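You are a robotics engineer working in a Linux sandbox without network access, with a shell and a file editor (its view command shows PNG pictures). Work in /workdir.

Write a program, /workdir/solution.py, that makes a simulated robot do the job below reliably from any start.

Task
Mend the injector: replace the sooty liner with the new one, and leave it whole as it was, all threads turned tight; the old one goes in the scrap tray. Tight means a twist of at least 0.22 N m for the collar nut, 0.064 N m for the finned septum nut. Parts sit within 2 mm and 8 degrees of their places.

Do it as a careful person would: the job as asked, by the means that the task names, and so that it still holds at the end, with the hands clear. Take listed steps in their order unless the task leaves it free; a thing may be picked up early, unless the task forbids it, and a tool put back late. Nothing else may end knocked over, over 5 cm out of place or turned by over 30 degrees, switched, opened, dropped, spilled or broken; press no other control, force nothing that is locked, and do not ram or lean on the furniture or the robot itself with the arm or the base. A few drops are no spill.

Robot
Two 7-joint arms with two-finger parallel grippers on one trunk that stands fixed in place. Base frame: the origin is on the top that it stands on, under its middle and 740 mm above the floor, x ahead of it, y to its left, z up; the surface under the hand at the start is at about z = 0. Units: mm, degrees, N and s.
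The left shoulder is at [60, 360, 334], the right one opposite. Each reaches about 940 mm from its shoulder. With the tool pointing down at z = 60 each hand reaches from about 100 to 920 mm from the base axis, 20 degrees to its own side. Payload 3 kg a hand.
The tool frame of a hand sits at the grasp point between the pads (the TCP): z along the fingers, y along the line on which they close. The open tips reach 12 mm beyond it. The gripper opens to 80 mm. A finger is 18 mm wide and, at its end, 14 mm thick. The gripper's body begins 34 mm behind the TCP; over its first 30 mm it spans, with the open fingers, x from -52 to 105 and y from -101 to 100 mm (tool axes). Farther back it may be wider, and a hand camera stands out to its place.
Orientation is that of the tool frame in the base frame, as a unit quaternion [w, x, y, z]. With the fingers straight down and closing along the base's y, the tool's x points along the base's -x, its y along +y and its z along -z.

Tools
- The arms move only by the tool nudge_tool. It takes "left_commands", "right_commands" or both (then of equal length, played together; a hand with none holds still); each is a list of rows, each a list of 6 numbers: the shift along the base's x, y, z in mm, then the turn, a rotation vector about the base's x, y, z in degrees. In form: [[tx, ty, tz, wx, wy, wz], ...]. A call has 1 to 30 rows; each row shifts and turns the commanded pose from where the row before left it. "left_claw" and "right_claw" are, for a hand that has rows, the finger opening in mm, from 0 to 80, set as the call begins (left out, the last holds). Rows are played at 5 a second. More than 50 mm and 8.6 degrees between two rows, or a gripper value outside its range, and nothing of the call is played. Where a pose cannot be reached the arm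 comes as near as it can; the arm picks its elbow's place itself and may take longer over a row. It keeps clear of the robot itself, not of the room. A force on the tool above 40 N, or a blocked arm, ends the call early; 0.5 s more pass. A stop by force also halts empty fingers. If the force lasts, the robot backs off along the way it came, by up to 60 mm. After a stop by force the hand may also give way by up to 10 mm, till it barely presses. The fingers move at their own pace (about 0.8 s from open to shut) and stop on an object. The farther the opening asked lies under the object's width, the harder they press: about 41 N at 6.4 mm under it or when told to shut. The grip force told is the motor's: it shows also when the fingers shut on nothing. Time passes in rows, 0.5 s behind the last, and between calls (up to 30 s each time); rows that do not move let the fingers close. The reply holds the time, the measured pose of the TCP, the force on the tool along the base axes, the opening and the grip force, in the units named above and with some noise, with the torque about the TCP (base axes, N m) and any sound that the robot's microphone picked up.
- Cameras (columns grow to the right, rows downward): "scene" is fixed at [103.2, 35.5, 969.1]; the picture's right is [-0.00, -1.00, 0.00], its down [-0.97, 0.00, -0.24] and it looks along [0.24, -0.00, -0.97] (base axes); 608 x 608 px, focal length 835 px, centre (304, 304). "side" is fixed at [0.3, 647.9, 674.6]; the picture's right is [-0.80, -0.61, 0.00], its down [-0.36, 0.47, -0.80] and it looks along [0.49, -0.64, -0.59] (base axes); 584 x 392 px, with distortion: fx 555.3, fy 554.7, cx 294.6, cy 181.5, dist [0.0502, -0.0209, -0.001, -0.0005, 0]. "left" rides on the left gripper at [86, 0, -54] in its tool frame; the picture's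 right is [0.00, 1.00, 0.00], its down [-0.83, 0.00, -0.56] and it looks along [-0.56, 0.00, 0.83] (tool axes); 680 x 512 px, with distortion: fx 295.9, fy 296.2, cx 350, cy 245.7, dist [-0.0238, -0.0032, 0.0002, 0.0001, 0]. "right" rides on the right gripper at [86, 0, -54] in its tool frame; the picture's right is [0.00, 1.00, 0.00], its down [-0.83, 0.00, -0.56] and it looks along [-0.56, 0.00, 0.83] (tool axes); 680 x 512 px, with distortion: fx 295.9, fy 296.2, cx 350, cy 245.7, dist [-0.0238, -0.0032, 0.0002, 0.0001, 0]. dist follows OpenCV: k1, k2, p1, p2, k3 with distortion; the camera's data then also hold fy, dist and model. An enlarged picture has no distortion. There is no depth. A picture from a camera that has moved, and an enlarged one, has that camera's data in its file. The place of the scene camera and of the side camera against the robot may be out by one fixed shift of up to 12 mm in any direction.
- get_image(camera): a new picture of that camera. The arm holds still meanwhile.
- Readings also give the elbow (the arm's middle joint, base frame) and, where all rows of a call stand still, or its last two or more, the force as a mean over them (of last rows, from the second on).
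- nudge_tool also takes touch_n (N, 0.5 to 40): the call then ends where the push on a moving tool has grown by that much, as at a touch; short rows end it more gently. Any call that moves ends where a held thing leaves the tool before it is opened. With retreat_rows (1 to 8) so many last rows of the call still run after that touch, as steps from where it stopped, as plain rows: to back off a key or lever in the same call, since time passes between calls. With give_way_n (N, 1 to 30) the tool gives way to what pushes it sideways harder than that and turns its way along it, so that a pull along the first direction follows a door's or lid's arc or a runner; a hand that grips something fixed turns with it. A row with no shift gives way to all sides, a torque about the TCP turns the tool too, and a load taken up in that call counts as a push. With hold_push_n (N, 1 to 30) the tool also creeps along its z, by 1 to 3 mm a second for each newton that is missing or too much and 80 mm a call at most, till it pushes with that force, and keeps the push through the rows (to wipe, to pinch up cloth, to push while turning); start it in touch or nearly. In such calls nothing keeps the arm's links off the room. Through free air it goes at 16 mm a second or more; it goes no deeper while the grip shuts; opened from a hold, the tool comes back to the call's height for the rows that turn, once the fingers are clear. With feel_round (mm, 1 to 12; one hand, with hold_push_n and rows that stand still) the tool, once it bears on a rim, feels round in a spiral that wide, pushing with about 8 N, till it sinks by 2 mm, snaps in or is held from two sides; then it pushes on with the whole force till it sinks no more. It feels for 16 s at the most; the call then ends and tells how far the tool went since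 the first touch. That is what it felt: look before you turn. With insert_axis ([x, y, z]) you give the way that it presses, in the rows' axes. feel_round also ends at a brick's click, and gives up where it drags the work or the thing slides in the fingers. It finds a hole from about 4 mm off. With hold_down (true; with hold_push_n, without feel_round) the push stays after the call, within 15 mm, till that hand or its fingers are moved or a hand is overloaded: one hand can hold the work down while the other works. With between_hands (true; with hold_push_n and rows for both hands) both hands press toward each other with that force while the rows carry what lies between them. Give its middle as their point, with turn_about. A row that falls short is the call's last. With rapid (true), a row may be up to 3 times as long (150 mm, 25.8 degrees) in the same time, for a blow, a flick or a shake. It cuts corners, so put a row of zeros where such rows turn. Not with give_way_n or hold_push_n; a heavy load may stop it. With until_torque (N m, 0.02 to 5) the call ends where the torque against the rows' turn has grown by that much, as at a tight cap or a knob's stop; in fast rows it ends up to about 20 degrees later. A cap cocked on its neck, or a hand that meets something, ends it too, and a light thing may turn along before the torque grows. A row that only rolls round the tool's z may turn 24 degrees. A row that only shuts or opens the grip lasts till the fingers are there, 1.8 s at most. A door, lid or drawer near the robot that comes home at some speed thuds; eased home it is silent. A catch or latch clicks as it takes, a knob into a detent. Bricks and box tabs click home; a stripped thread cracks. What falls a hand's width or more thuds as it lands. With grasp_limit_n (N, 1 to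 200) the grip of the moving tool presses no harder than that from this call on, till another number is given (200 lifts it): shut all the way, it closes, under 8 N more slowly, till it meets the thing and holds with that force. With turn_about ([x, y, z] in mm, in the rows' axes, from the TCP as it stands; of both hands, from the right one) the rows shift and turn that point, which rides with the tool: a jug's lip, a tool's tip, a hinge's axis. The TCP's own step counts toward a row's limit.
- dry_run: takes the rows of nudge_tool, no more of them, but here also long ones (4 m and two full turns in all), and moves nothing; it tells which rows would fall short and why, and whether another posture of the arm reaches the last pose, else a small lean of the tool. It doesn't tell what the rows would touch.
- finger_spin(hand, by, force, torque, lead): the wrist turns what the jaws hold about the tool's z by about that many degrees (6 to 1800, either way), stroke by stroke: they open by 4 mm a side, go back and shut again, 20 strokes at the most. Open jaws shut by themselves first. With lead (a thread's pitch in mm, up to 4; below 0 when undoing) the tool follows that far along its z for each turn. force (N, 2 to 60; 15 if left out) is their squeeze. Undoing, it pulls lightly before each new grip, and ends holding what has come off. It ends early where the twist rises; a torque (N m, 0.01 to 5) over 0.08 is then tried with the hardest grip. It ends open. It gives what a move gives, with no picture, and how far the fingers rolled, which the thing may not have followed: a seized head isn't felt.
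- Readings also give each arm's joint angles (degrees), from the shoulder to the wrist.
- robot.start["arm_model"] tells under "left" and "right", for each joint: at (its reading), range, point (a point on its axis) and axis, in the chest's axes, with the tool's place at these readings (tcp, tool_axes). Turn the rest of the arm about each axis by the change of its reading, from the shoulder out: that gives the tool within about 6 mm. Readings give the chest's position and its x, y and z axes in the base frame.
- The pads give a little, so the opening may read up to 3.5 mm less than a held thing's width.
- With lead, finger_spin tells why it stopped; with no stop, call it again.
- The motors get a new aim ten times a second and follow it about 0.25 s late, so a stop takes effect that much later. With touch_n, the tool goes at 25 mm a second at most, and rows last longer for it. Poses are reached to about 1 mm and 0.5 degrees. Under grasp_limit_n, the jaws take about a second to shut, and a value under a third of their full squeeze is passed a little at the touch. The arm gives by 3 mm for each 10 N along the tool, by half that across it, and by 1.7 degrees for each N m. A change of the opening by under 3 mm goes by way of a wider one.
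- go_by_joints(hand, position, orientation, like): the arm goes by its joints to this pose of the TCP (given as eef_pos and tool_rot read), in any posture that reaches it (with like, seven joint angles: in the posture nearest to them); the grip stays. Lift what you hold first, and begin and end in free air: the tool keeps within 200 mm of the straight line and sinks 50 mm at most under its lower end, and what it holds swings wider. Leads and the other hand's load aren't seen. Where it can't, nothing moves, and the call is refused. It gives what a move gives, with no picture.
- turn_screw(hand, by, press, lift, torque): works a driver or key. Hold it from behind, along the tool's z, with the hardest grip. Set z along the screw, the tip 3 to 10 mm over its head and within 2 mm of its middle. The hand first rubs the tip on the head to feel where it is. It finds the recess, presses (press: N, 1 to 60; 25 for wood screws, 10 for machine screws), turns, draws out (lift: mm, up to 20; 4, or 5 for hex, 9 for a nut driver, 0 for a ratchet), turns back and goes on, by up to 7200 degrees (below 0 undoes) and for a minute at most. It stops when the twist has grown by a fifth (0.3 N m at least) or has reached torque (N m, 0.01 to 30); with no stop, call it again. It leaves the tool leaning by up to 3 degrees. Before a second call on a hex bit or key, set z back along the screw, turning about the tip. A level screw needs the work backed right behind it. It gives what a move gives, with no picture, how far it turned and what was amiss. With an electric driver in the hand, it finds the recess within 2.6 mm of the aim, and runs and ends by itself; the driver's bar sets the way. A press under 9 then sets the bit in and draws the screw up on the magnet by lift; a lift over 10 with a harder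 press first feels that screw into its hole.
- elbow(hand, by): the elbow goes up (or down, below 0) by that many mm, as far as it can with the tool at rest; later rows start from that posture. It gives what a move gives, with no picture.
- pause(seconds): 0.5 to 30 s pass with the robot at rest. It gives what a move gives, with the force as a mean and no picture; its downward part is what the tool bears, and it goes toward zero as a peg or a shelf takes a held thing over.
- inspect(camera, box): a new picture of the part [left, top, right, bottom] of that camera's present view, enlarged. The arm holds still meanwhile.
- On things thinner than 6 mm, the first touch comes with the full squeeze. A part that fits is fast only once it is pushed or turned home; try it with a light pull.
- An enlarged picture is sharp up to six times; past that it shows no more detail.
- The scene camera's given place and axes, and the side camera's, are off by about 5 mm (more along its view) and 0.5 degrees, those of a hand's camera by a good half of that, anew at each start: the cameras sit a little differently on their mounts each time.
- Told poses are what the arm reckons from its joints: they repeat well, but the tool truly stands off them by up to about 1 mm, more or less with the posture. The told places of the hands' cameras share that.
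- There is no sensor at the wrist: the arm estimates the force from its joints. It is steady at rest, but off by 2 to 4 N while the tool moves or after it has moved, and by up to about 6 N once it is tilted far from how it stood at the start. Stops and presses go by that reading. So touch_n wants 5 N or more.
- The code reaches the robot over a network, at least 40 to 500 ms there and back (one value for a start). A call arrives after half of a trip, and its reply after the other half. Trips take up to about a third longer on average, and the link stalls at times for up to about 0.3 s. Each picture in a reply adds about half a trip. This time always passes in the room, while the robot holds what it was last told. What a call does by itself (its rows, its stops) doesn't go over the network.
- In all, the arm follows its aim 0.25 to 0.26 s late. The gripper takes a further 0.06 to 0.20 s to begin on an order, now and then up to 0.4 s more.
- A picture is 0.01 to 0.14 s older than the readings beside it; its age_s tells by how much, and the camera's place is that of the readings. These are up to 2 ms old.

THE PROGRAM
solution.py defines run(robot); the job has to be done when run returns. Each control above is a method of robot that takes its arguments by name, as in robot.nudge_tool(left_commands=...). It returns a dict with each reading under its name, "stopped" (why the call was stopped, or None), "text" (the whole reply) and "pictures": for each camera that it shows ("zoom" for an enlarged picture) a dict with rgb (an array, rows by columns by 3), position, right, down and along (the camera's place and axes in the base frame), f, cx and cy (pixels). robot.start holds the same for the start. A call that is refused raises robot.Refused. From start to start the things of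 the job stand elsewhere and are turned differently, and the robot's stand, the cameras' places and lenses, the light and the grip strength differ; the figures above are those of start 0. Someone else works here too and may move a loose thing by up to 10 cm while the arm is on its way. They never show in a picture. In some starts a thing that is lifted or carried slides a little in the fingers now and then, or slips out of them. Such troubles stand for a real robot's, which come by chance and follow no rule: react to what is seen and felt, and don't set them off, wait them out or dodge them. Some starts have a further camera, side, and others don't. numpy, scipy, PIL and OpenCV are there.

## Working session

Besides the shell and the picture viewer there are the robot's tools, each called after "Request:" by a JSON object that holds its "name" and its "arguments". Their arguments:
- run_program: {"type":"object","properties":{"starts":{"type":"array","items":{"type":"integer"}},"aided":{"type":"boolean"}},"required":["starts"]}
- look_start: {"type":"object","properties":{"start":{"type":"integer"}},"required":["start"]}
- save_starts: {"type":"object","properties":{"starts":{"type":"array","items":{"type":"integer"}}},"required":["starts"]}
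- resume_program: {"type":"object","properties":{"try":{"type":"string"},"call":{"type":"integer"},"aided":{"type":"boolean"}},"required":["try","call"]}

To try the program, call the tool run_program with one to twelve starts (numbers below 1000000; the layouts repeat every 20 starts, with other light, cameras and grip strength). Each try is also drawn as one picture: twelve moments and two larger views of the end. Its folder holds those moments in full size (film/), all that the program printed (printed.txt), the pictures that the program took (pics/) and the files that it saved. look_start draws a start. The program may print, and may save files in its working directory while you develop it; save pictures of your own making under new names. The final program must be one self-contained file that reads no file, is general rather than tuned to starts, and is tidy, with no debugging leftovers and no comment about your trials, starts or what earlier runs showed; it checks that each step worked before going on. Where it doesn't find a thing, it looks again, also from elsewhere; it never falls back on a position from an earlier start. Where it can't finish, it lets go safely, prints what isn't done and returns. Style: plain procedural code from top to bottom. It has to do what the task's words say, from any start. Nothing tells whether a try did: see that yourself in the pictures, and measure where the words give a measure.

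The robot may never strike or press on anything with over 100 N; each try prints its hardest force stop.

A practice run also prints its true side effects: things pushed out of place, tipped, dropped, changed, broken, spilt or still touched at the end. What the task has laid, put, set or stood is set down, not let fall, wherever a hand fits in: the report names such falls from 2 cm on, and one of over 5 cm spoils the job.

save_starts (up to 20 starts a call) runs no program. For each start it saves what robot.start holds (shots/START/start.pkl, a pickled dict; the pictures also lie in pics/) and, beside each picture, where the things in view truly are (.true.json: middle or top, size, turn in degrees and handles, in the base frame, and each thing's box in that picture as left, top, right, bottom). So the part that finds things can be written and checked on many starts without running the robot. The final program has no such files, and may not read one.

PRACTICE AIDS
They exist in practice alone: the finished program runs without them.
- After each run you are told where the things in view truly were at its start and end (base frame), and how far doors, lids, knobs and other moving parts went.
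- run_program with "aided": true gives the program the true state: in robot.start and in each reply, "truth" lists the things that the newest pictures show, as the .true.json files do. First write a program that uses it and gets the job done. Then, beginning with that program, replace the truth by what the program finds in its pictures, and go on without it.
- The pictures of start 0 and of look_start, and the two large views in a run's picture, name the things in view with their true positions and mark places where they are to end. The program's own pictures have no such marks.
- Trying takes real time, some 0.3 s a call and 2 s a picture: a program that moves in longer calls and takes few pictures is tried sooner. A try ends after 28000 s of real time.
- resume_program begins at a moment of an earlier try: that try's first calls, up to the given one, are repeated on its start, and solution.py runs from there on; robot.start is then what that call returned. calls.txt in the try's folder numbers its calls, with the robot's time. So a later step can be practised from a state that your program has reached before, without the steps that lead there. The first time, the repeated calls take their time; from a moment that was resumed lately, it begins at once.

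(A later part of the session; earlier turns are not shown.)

View /workdir/pics/a.png

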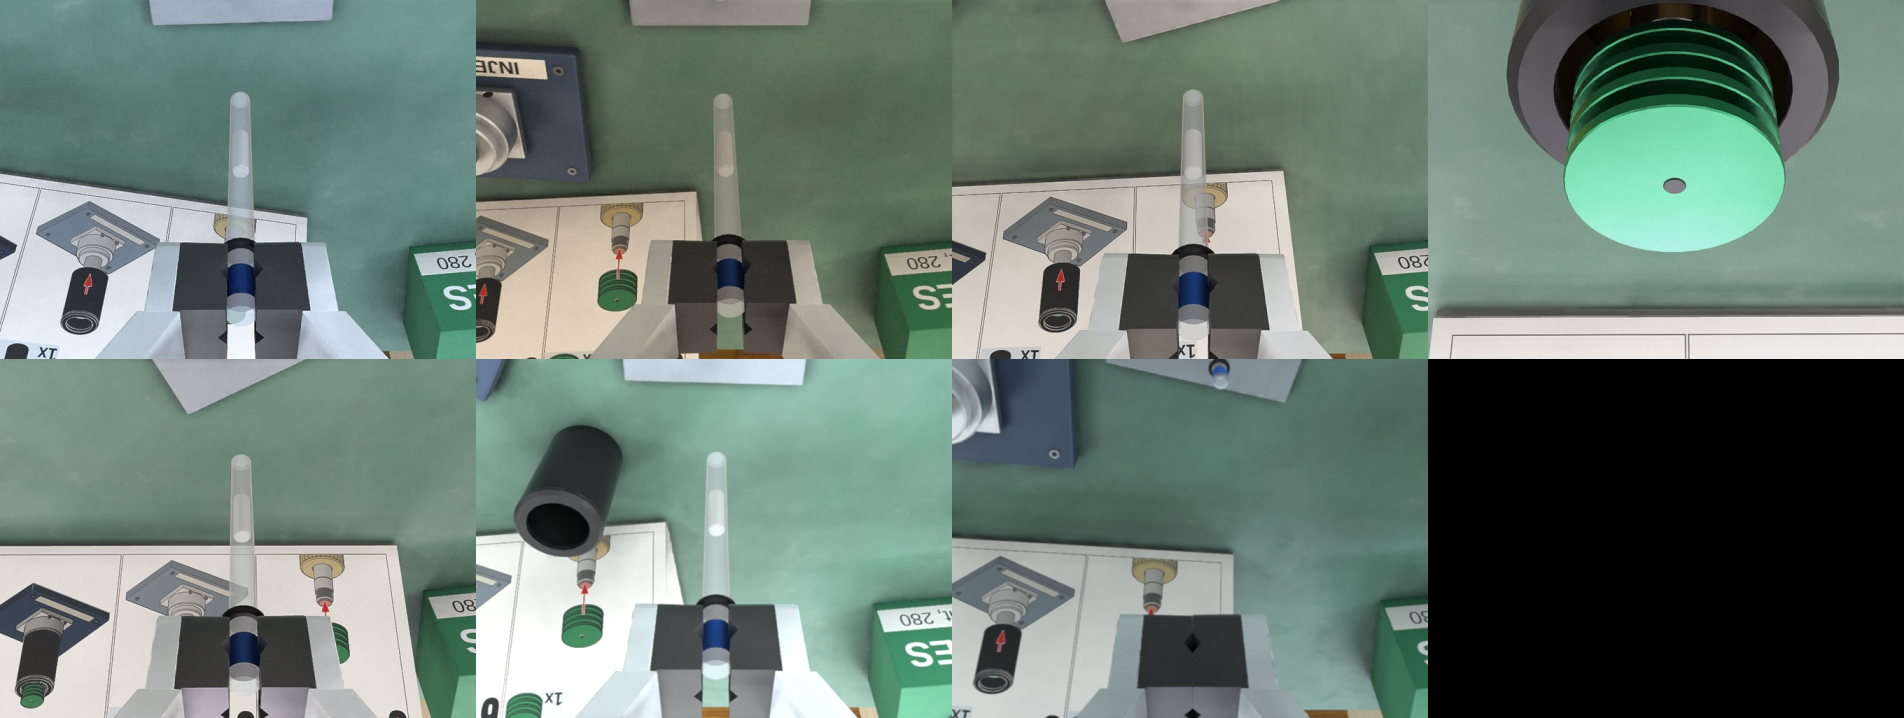

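```bash
cd /workdir && ls . src dev && cat src/0_head.py src/1_motion.py
```

```text
.:
__pycache__
dev
pics
runs
shots
solution.py
src
start0

dev:
b.sh
e1.py
e2.py
e3.py
e4.py
e5.py
e6.py
e7.py
e8.py
lib.py
mk.sh
s1.py
s2.py
sheet.py
t1.py
t2.py
t3.py
t4.py
trace.py
vz.py

src:
0_head.py
1_motion.py
2_vision.py
3_find.py
4_job.py
"""Replace the sooty liner of an injector with the new one and put the injector together again.

Lengths are in mm, angles in degrees, forces in N. A place is x, y in the base frame.
The guard comes off, the collar nut is undone, and the head is lifted off with both nuts on it.
Guard and head wait on the bench while the liners are changed.
"""
import cv2
import numpy as np
from scipy import ndimage
from scipy.optimize import least_squares
from scipy.spatial.transform import Rotation

# The robot.
SHOULDERS = {"left": np.array([60.0, 360.0]), "right": np.array([60.0, -360.0])}
FEET = [SHOULDERS["left"], SHOULDERS["right"], np.zeros(2)]
RESTS = {"left": np.array([400.0, 490.0]), "right": np.array([430.0, -430.0])}
REST_HEIGHT = 420
STRAIGHT_DOWN = Rotation.from_matrix(np.diag([-1.0, 1.0, -1.0]))
FINGERTIP = 12
HAND_BODY = np.array([(x, y, z) for x in np.linspace(-52, 105, 9) for y in np.linspace(-101, 101, 11) for z in (-34, -90)])
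STILL = [0.0] * 6
TRIES = 4

# Heights on the whole injector.
NUT_TOP = 131
GUARD_TOP = 114
GUARD_FOOT = 40
HEAD_FOOT = 80
NECK_TOP = 84
LINER_TOP = 100
# The liner: its size, the middle of its band below its top, and its top while in the stand.
LINER_LENGTH = 78
LINER_WIDTH = 6.3
BAND_DEPTH = 7
STAND_LINER_TOP = 86.5
TRAY_FLOOR = 4
# Parts that wait on the bench: width, height of the top there, grip below the top, grip force.
PARTS = {"guard": (50, GUARD_TOP - GUARD_FOOT, 10, 25), "head": (30, NUT_TOP - HEAD_FOOT, 5, 20)}

# Tints relative to the mat's: red, blue, tolerance.
COLOURS = {"mat": (0.0, -0.02, 0.14), "grey": (0.19, 0.14, 0.11), "navy": (0.08, 0.31, 0.12),
           "yellow": (0.42, -0.85, 0.3), "green": (-0.8, -0.3, 0.68)}
# Plates: length, width, height, colour, least score.
PLATES = {"injector": (140, 110, 6, "navy", 0.42), "stand": (110, 90, 6, "grey", 0.62),
          "tray": (130, 100, 18, "yellow", 0.5)}
# Dark openings: radius, rings (inner radius, outer radius, weight), least score.
OPENINGS = {"nut": (1.5, [(0, 1.1, -1), (2.5, 13, 1), (17, 21, -0.3)], 0.45),
            "bore": (3.5, [(0, 3, -1), (4.3, 6, 0.6), (8, 11, 0.4)], 0.7),
            "guard": (17.5, [(0, 15, -1), (19, 23, 0.5), (28, 34, 0.5)], 0.7)}
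# The map of the bench.
MAP_MIDDLE = np.array([300.0, 0.0])
MAP_HALF = 450
MAP_STEP = 5

state = {}


# ---------------------------------------------------------------- moving

def call(control, **arguments):
    reply = getattr(state["robot"], control)(**arguments)
    if "right_eef_pos" in reply:
        state["reading"] = reply
    return reply


def reading(name):
    return state["reading"][state["hand"] + "_" + name]


def position():
    return np.array(reading("eef_pos"), float)


def attitude():
    return Rotation.from_quat(np.roll(reading("tool_rot"), -1))


def direction(angle):
    return np.array([np.cos(np.radians(angle)), np.sin(np.radians(angle))])


def angle_of(vector):
    return np.degrees(np.arctan2(vector[1], vector[0]))


def wrap(angle, period=360):
    return (angle + period / 2) % period - period / 2


def heading():
    """The way that the hand's camera faces."""
    return angle_of(attitude().apply([-1, 0, 0]))


def bearing(place):
    """The easiest heading at a place: away from the shoulder."""
    return angle_of(place - SHOULDERS[state["hand"]])


def pointing(yaw, tilt=0.0):
    """Fingers down at a heading; a tilt lifts the camera's side."""
    return Rotation.from_euler("ZY", [yaw, tilt], degrees=True) * STRAIGHT_DOWN


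def steps_through(poses):
    """The shift and turn from each pose (position, rotation) to the next, beginning with the present one."""
    poses = [(position(), attitude())] + list(poses)
    return [np.append(after[0] - before[0], (after[1] * before[1].inv()).as_rotvec(degrees=True))
            for before, after in zip(poses, poses[1:])]


def split(step, pace):
    count = int(max(1, np.ceil(np.linalg.norm(step[:3]) / pace), np.ceil(np.linalg.norm(step[3:]) / 8)))
    return [step / count] * count


def in_reach(poses):
    rows = [step.tolist() for step in steps_through(poses)]
    return "fall short" not in call("dry_run", **{state["hand"] + "_commands": rows})["text"]


def play(rows, claw=None, **options):
    """Play rows; returns None, or what ended them: "touch", "slip" or "reach". Raises at an overload."""
    hand = state["hand"]
    if claw is not None:
        options[hand + "_claw"] = claw
    for first in range(0, len(rows), 30):
        options[hand + "_commands"] = [[float(value) for value in row] for row in rows[first:first + 30]]
        reply = call("nudge_tool", **options)
        stopped = reply["stopped"] or ""
        if "left the tool" in stopped:
            return "slip"
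        if stopped and "touch_n" in options:
            return "touch"
        if stopped:
            raise RuntimeError("the arm was stopped: " + stopped)
        if "out of reach" in reply["text"]:
            return "reach"
    return None


def move(place, height, rotation=None, pace=35, **options):
    target = (np.append(place, height), attitude() if rotation is None else rotation)
    return play(split(steps_through([target])[0], pace), **options)


def rise(height, pace=25):
    return play(split(np.array([0, 0, height - position()[2], 0, 0, 0]), pace))


def travel(place, height, yaw, claw=None):
    """Go through free air: up first, down last. False if the held thing slipped out on the way."""
    legs = [(place, height)]
    if position()[2] < height - 10:
        legs.insert(0, (position()[:2], height))
    elif position()[2] > height + 10 and np.linalg.norm(position()[:2] - place) > 40:
        legs.insert(0, (place, position()[2]))
    for index, (leg_place, leg_height) in enumerate(legs):
        rising = index == 0 and leg_height > position()[2] + 10
        if move(leg_place, leg_height, None if rising and len(legs) > 1 else pointing(yaw), claw=claw) == "slip":
            return False
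    if np.linalg.norm(position() - np.append(place, height)) > 12:
        raise RuntimeError("the hand can't reach the place it needs")
    return True


def lower(place, heights, yaw, touch=6):
    """Feel down through the heights, steering back onto the place each time; returns what ended it early."""
    for height in heights:
        outcome = move(place, height, pointing(yaw), pace=5, touch_n=touch)
        if outcome:
            return outcome
    return None


def roll(angle, first_rows=(), **options):
    """Turn the hand about the upright, anticlockwise from above."""
    count = int(np.ceil(abs(angle) / 23)) or 1
    return play(list(first_rows) + [[0, 0, 0, 0, 0, angle / count]] * count, **options)


def grip(force):
    play([STILL], claw=0, grasp_limit_n=force)


def release(opening):
    play([STILL], claw=opening)


def holding(width):
    return width - 3.5 < reading("opening") < width + 2 and reading("gripper_force") > 1.5


def rest(hand):
    """Send a hand up and out of the way."""
    worker, state["hand"] = state["hand"], hand
    rise(REST_HEIGHT if position()[2] > 250 else 250, 45)
    move(RESTS[hand], REST_HEIGHT, pointing(bearing(RESTS[hand])), pace=45)
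    state["hand"] = worker
```

```bash
cd /workdir && cat src/2_vision.py src/3_find.py
```

```text
# ---------------------------------------------------------------- reading pictures

def make_view(picture):
    """A picture as tints (log red/green, log blue/green, log green) with its camera's geometry."""
    logs = np.log(cv2.GaussianBlur(picture["rgb"].astype(np.float32), (0, 0), 1.0) + 4)
    return {"tint": np.dstack([logs[..., 0] - logs[..., 1], logs[..., 2] - logs[..., 1], logs[..., 1]]),
            "position": np.array(picture["position"], float),
            "axes": np.array([picture["right"], picture["down"], picture["along"]], float),
            "f": picture["f"],
            "centre": np.array([picture["cx"], picture["cy"]]) - 0.5}


def to_pixels(view, points):
    local = (points - view["position"]) @ view["axes"].T
    return view["centre"] + view["f"] * local[..., :2] / np.maximum(local[..., 2:], 1.0)


def to_plane(view, pixel, height):
    """The x, y where a pixel's ray meets a level plane."""
    ray = np.append((pixel - view["centre"]) / view["f"], 1.0) @ view["axes"]
    return (view["position"] + ray * (height - view["position"][2]) / min(ray[2], -1e-3))[:2]


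def tints_at(view, points):
    """The tints seen at a two-dimensional array of points; NaN outside the picture."""
    pixels = to_pixels(view, points).astype(np.float32)
    return cv2.remap(view["tint"], pixels[..., 0], pixels[..., 1], cv2.INTER_LINEAR, borderValue=(np.nan,) * 3)


def square(half, step):
    """Offsets x, y of a square grid."""
    count = int(half / step)
    line = np.arange(-count, count + 1) * float(step)
    return np.dstack(np.meshgrid(line, line))


def level(places, height):
    return np.concatenate([places, np.full(places.shape[:-1] + (1,), float(height))], axis=-1)


def mat_tint(view):
    """The tint of the bench mat, which is the greenest large surface in front of the robot."""
    tints = tints_at(view, level(square(300, 5)[:, 30:-30] + [250, 0], 0)).reshape(-1, 3)
    tints = tints[np.isfinite(tints[:, 0])]
    low, high = np.percentile(tints[:, 0], [10, 45])
    return np.median(tints[(tints[:, 0] >= low) & (tints[:, 0] <= high)], axis=0)


def coloured(tints, colour):
    red, blue, tolerance = COLOURS[colour]
    return np.hypot(tints[..., 0] - red, tints[..., 1] - blue) < tolerance


def best_match(image, kernel, allowed):
    """The highest response of a kernel among the allowed cells, and that cell."""
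    response = cv2.filter2D(image.astype(np.float32), -1, kernel.astype(np.float32), borderType=cv2.BORDER_CONSTANT)
    response[~allowed] = -np.inf
    cell = np.unravel_index(np.argmax(response), response.shape)
    return response[cell], cell


def match_plate(view, name, near, reach, step, angles):
    length, width, height, colour, _ = PLATES[name]
    places = square(reach + 110, step) + near
    tints = tints_at(view, level(places, height))
    image = coloured(tints, colour).astype(float) - coloured(tints, "mat")
    allowed = np.linalg.norm(places - near, axis=-1) <= reach
    for foot in FEET:
        allowed &= np.linalg.norm(places - foot, axis=-1) > 110
    offsets = square(110, step)
    best = (-np.inf, near, 0.0)
    for angle in angles:
        beyond = np.maximum(abs(offsets @ direction(angle)) - length / 2, abs(offsets @ direction(angle + 90)) - width / 2)
        inside = np.clip(-beyond / step + 0.5, 0, 1) * (beyond > -30)
        around = np.clip(beyond / step + 0.5, 0, 1) * (beyond < 14)
        score, cell = best_match(image, (inside / inside.sum() - around / around.sum()) / 2, allowed)
        if score > best[0]:
            best = (score, places[cell], float(angle))
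    return best


def find_plate(view, name, near, reach):
    """The middle and the heading of the long side of a rectangular plate on the mat, or None."""
    score, middle, angle = match_plate(view, name, near, reach, 4, range(0, 180, 6))
    if score < PLATES[name][4]:
        return None
    return match_plate(view, name, middle, 8, 1, angle + np.arange(-6, 7))[1:]


def find_patch(view, mask, near, height, reach, areas):
    """The place of the patch in a mask that has a fitting area (mm2) and lies nearest, or None."""
    count, _, stats, middles = cv2.connectedComponentsWithStats(mask.astype(np.uint8))
    found = None
    for index in range(1, count):
        place = to_plane(view, middles[index], height)
        depth = (np.append(place, height) - view["position"]) @ view["axes"][2]
        area = stats[index, cv2.CC_STAT_AREA] * (depth / view["f"]) ** 2
        if areas[0] < area < areas[1] and np.linalg.norm(place - near) < reach:
            found, reach = place, np.linalg.norm(place - near)
    return found


def fit_dark_circle(view, middle, height, radius):
    """Fit the rim of a dark disc; returns its middle, or None if the rim isn't that circle."""
    spokes = np.array([direction(angle) for angle in range(0, 360, 6)])
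    play = min(0.5 * radius, 3.0)
    radii = np.linspace(radius - play, radius + play, 61)
    for _ in range(2):
        light = np.exp(tints_at(view, level(middle + spokes[:, None] * radii[:, None], height))[..., 2] / 2)
        slope = np.nan_to_num(ndimage.gaussian_filter1d(light, 3, axis=1, order=1, mode="nearest"))
        rim = radii[np.argmax(slope, axis=1)]
        fit = least_squares(lambda p: spokes @ p[:2] + p[2] - rim, [0, 0, radius], loss="cauchy", f_scale=play / 10)
        middle = middle + fit.x[:2]
    if np.mean(abs(fit.fun) < play / 4) < 0.6 or abs(fit.x[2] - radius) > 0.7 * play:
        return None
    return middle


def find_opening(view, name, near, height, reach):
    """The middle of a round dark opening, told from others by the rings that surround it, or None."""
    radius, rings, least = OPENINGS[name]
    step = max(radius / 6, reach / 150)
    places = square(reach + rings[-1][1], step) + near
    tints = tints_at(view, level(places, height))
    image = coloured(tints, "green") if name == "nut" else np.nan_to_num(np.clip(tints[..., 2], -2.2, 0.3))
    distance = np.linalg.norm(square(rings[-1][1], step), axis=-1)
    kernel = np.zeros(distance.shape)
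    for inner, outer, weight in rings:
        ring = (distance >= inner) & (distance <= outer)
        kernel += weight * ring / ring.sum()
    score, cell = best_match(image, kernel, np.linalg.norm(places - near, axis=-1) <= reach)
    return fit_dark_circle(view, places[cell], height, radius) if score > least else None


def find_band(view, near, top, reach):
    """The axis of an upright new liner, told by its blue band, whose near side is what shows."""
    red, blue = view["tint"][..., 0], view["tint"][..., 1]
    place = find_patch(view, (blue - red > 0.8) & (red < 0), near, top - BAND_DEPTH, reach, (6, 80))
    if place is None:
        return None
    return place + np.pi / 8 * LINER_WIDTH * direction(angle_of(place - view["position"][:2]))


def sooty(tints):
    return (tints[..., 0] > 0.55) & (tints[..., 1] > -0.75) & (tints[..., 1] < 0.1)


def guard_shows(view, axis):
    """Whether the guard's black wall stands round the injector's axis."""
    towards = angle_of(view["position"][:2] - axis)
    wall = np.array([[np.append(axis + 25 * direction(towards + angle), height) for angle in range(-60, 61, 10)]
                     for height in range(70, 111, 5)])
    tints = tints_at(view, wall)
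    return np.mean((tints[..., 2] < -0.5) & ~coloured(tints, "navy")) > 0.7


def hanging_tip(view):
    """Tool y and z at which the held glass liner's end shows on the plane x = 0; None unless mat lies behind it."""
    step = 0.15
    y, z = np.meshgrid(np.arange(-14, 14, step), np.arange(45, 112, step))
    tints = tints_at(view, position() + np.dstack([0 * y, y, z]) @ attitude().as_matrix().T)
    across, along = np.moveaxis(square(12, step), -1, 0)
    beyond = np.hypot(across, np.maximum(along, 0) / 1.5) - LINER_WIDTH / 2
    inside, around = (beyond < 0) & (beyond > -1.5), (beyond > 0) & (beyond < 1.5)
    weight = np.where(along > 0, 2.5, 1.0)
    kernel = inside * weight / (inside * weight).sum() - around * weight / (around * weight).sum()
    score, cell = best_match(np.nan_to_num(tints[..., 2] + 1.5 * tints[..., 0]), kernel, (abs(y) < 6) & (abs(z - 78) < 20))
    gap = np.hypot(y - y[cell], np.maximum(z - z[cell], 0) / 1.5)
    behind = (gap > 4.2) & (gap < 6.5) & (z > z[cell] - 12)
    if score < 0.08 or np.mean(coloured(tints, "mat")[behind]) < 0.9:
        return None
    return y[cell], z[cell]


# ---------------------------------------------------------------- looking and planning

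def look(point=None, half=30, camera=None):
    """A new view from a camera (the working hand's if none is named): whole, or enlarged round a point."""
    camera = camera or state["hand"]
    lens = state["robot"].start["pictures"][camera]
    size = np.array(lens["rgb"].shape[1::-1])
    corner, span = np.zeros(2), size
    if point is not None:
        offset, axes = state["mounts"][camera]
        local = axes @ (attitude().inv().apply(point - position()) - offset)
        span = size * np.clip(2 * half * lens["f"] / local[2] / size[1], 1 / 6, 1)
        corner = np.clip([lens["cx"], lens["cy"]] + lens["f"] * local[:2] / local[2] - span / 2, 0, size - span)
    box = [int(value) for value in np.append(corner, corner + span)]
    view = make_view(call("inspect", camera=camera, box=box)["pictures"]["zoom"])
    if camera not in state["mats"]:
        state["mats"][camera] = mat_tint(view)
    view["tint"] -= state["mats"][camera]
    if camera in state["mount errors"]:
        shift, turn = state["mount errors"][camera]
        view["position"] += attitude().apply(shift)
        view["axes"] = Rotation.from_rotvec(attitude().apply(turn), degrees=True).apply(view["axes"])
    return view


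def calibrate(place, height):
    """Find how the hand's camera truly sits, by sighting the septum nut's hole from all round."""
    yaw, rays = bearing(place), []
    for above, ahead, offsets in ((85, 25, (0, 110, -70)), (28, 0, (-70, 20, 110))):
        for offset in offsets:
            if offset == offsets[0]:
                travel(place + ahead * direction(yaw), height + above, yaw + offset)
            else:
                roll(offset - wrap(heading() - yaw))
            view = look(np.append(place, height))
            hole = find_opening(view, "nut", place, height, 20)
            if hole is not None:
                rays.append((view["position"], np.append(hole, height) - view["position"], attitude()))
    roll(wrap(yaw - heading()))
    if len(rays) < 4:
        raise RuntimeError("the septum nut doesn't show well enough")

    def misses(guess):
        gaps = [guess[:3] / 4, guess[3:6] / 0.35, [(guess[8] - height) / 0.7]]
        for origin, ray, rotation in rays:
            ray = Rotation.from_rotvec(rotation.apply(guess[3:6]), degrees=True).apply(ray / np.linalg.norm(ray))
            gaps.append(np.cross(guess[6:] - origin - rotation.apply(guess[:3]), ray) / 0.15)
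        return np.concatenate(gaps)

    guess = least_squares(misses, np.r_[np.zeros(6), place, height], loss="soft_l1", f_scale=2).x
    state["mount errors"][state["hand"]] = (guess[:3], guess[3:6])


def survey(names):
    """Find plates anywhere on the bench, from one viewpoint after another, and note where the mat is bare."""
    hand, missing = state["hand"], list(names)
    viewpoints = [("scene", None), ("scene", "rest"), ("side", None), (hand, (330, -130)), (hand, (330, 130))]
    for camera, vantage in viewpoints:
        if camera not in state["robot"].start["pictures"]:
            continue
        if vantage == "rest":
            rest("left")
            rest("right")
        elif vantage is not None:
            travel(np.array(vantage, float), 380, 0)
        view = look(camera=camera)
        for name in list(missing):
            found = find_plate(view, name, MAP_MIDDLE, 450)
            if found is not None:
                state["plates"][name] = found
                missing.remove(name)
        state["bare"] |= coloured(tints_at(view, level(square(MAP_HALF, MAP_STEP) + MAP_MIDDLE, 0)), "mat")
        if not missing:
            return
    raise RuntimeError("can't find the " + " and the ".join(missing))


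def visit(name, height, yaw=None, ahead=30):
    """Hover over a plate and find it afresh. Returns its middle, or None if the held thing slipped out."""
    for _ in range(TRIES):
        place = state["plates"][name][0]
        facing = bearing(place) if yaw is None else yaw
        if not travel(place + ahead * direction(facing), height, facing):
            return None
        found = find_plate(look(), name, place, 150)
        if found is None:
            rest(state["hand"])
            survey([name])
        else:
            state["plates"][name] = found
            if np.linalg.norm(found[0] - place) < 30:
                return found[0]
    raise RuntimeError("can't find the " + name)


def pinpoint(name, near, height, reach=15):
    """Find an opening or the new liner's band close up; against glare, try from other sides. None if it isn't there."""
    yaw, hover = heading(), position()[2]
    for offset in (0, 40, -40):
        if offset and move(near + 30 * direction(yaw + offset), hover, pointing(yaw + offset)) == "slip":
            return None
        view = look(np.append(near, height), reach + (35 if name == "guard" else 15))
        found = find_band(view, near, height, reach) if name == "band" else find_opening(view, name, near, height, reach)
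        if found is not None:
            return found
    return None


def furniture():
    """The map's cells that hold something other than mat and the things of the job."""
    places = square(MAP_HALF, MAP_STEP) + MAP_MIDDLE
    taken = ~ndimage.binary_closing(state["bare"], iterations=1)
    for place in state["first seen"]:
        taken &= np.linalg.norm(places - place, axis=-1) > 100
    return taken


def on_map(grid, places):
    cells = np.clip(np.rint((places - state["map shift"] - MAP_MIDDLE + MAP_HALF) / MAP_STEP), 0, len(grid) - 1).astype(int)
    return grid[cells[..., 1], cells[..., 0]]


def skyline():
    """How high the furniture may stand over each cell of the map."""
    taken = ndimage.binary_dilation(furniture(), iterations=3)
    return taken * np.minimum(85 + 1.3 * MAP_STEP * ndimage.distance_transform_edt(taken), 270)


def headroom(pose, heights):
    """How far the hand's body stays above what stands on the bench."""
    points = pose[0] + pose[1].apply(HAND_BODY)
    floor = on_map(heights, points[:, :2])
    injector = state["plates"]["injector"][0]
    posts = [(injector, 17, NUT_TOP), (injector, 35, GUARD_FOOT), (state["plates"]["stand"][0], 12, STAND_LINER_TOP)]
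    posts += [(place, PARTS[name][0] / 2, PARTS[name][1]) for name, (place, _) in state["parked"].items()]
    for place, radius, top in posts:
        floor = np.maximum(floor, top * (np.linalg.norm(points[:, :2] - place, axis=1) < radius + 22))
    return np.min(points[:, 2] - floor)


def parking_spots(height):
    """Bare places with a heading at which the hand can come down to that height, the best first."""
    places = (square(330, 15) + MAP_MIDDLE).reshape(-1, 2)
    injector, stand, tray = (state["plates"][name][0] for name in ("injector", "stand", "tray"))

    def away(point):
        return np.linalg.norm(places - point, axis=-1)

    share = np.clip((places - stand) @ (injector - stand) / np.sum((injector - stand) ** 2), 0, 1)
    gaps = [on_map(MAP_STEP * ndimage.distance_transform_edt(~furniture()), places) - 55,
            away(injector) - 125, away(stand) - 110, away(tray) - 120,
            away(stand + share[:, None] * (injector - stand)) - 70, away(FEET[2]) - 160,
            away(SHOULDERS["right"]) - 300, away(SHOULDERS["left"]) - 240]
    gaps += [away(place) - 100 for place, _ in state["parked"].values()]
    gap = np.min(gaps, axis=0)
    cost = (away(injector) - 3 * np.minimum(gap, 15) + 2 * np.maximum(180 - away(tray), 0)
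            + np.maximum(380 - away(SHOULDERS["right"]), 0) + np.maximum(200 - away(FEET[2]), 0))
    heights = skyline()
    for index in np.argsort(cost):
        if gap[index] > 0:
            for yaw in bearing(places[index]) + np.array([0, -30, 30, -60, 60]):
                if headroom((np.append(places[index], height), pointing(yaw)), heights) > 8:
                    yield places[index], yaw
                    break
```

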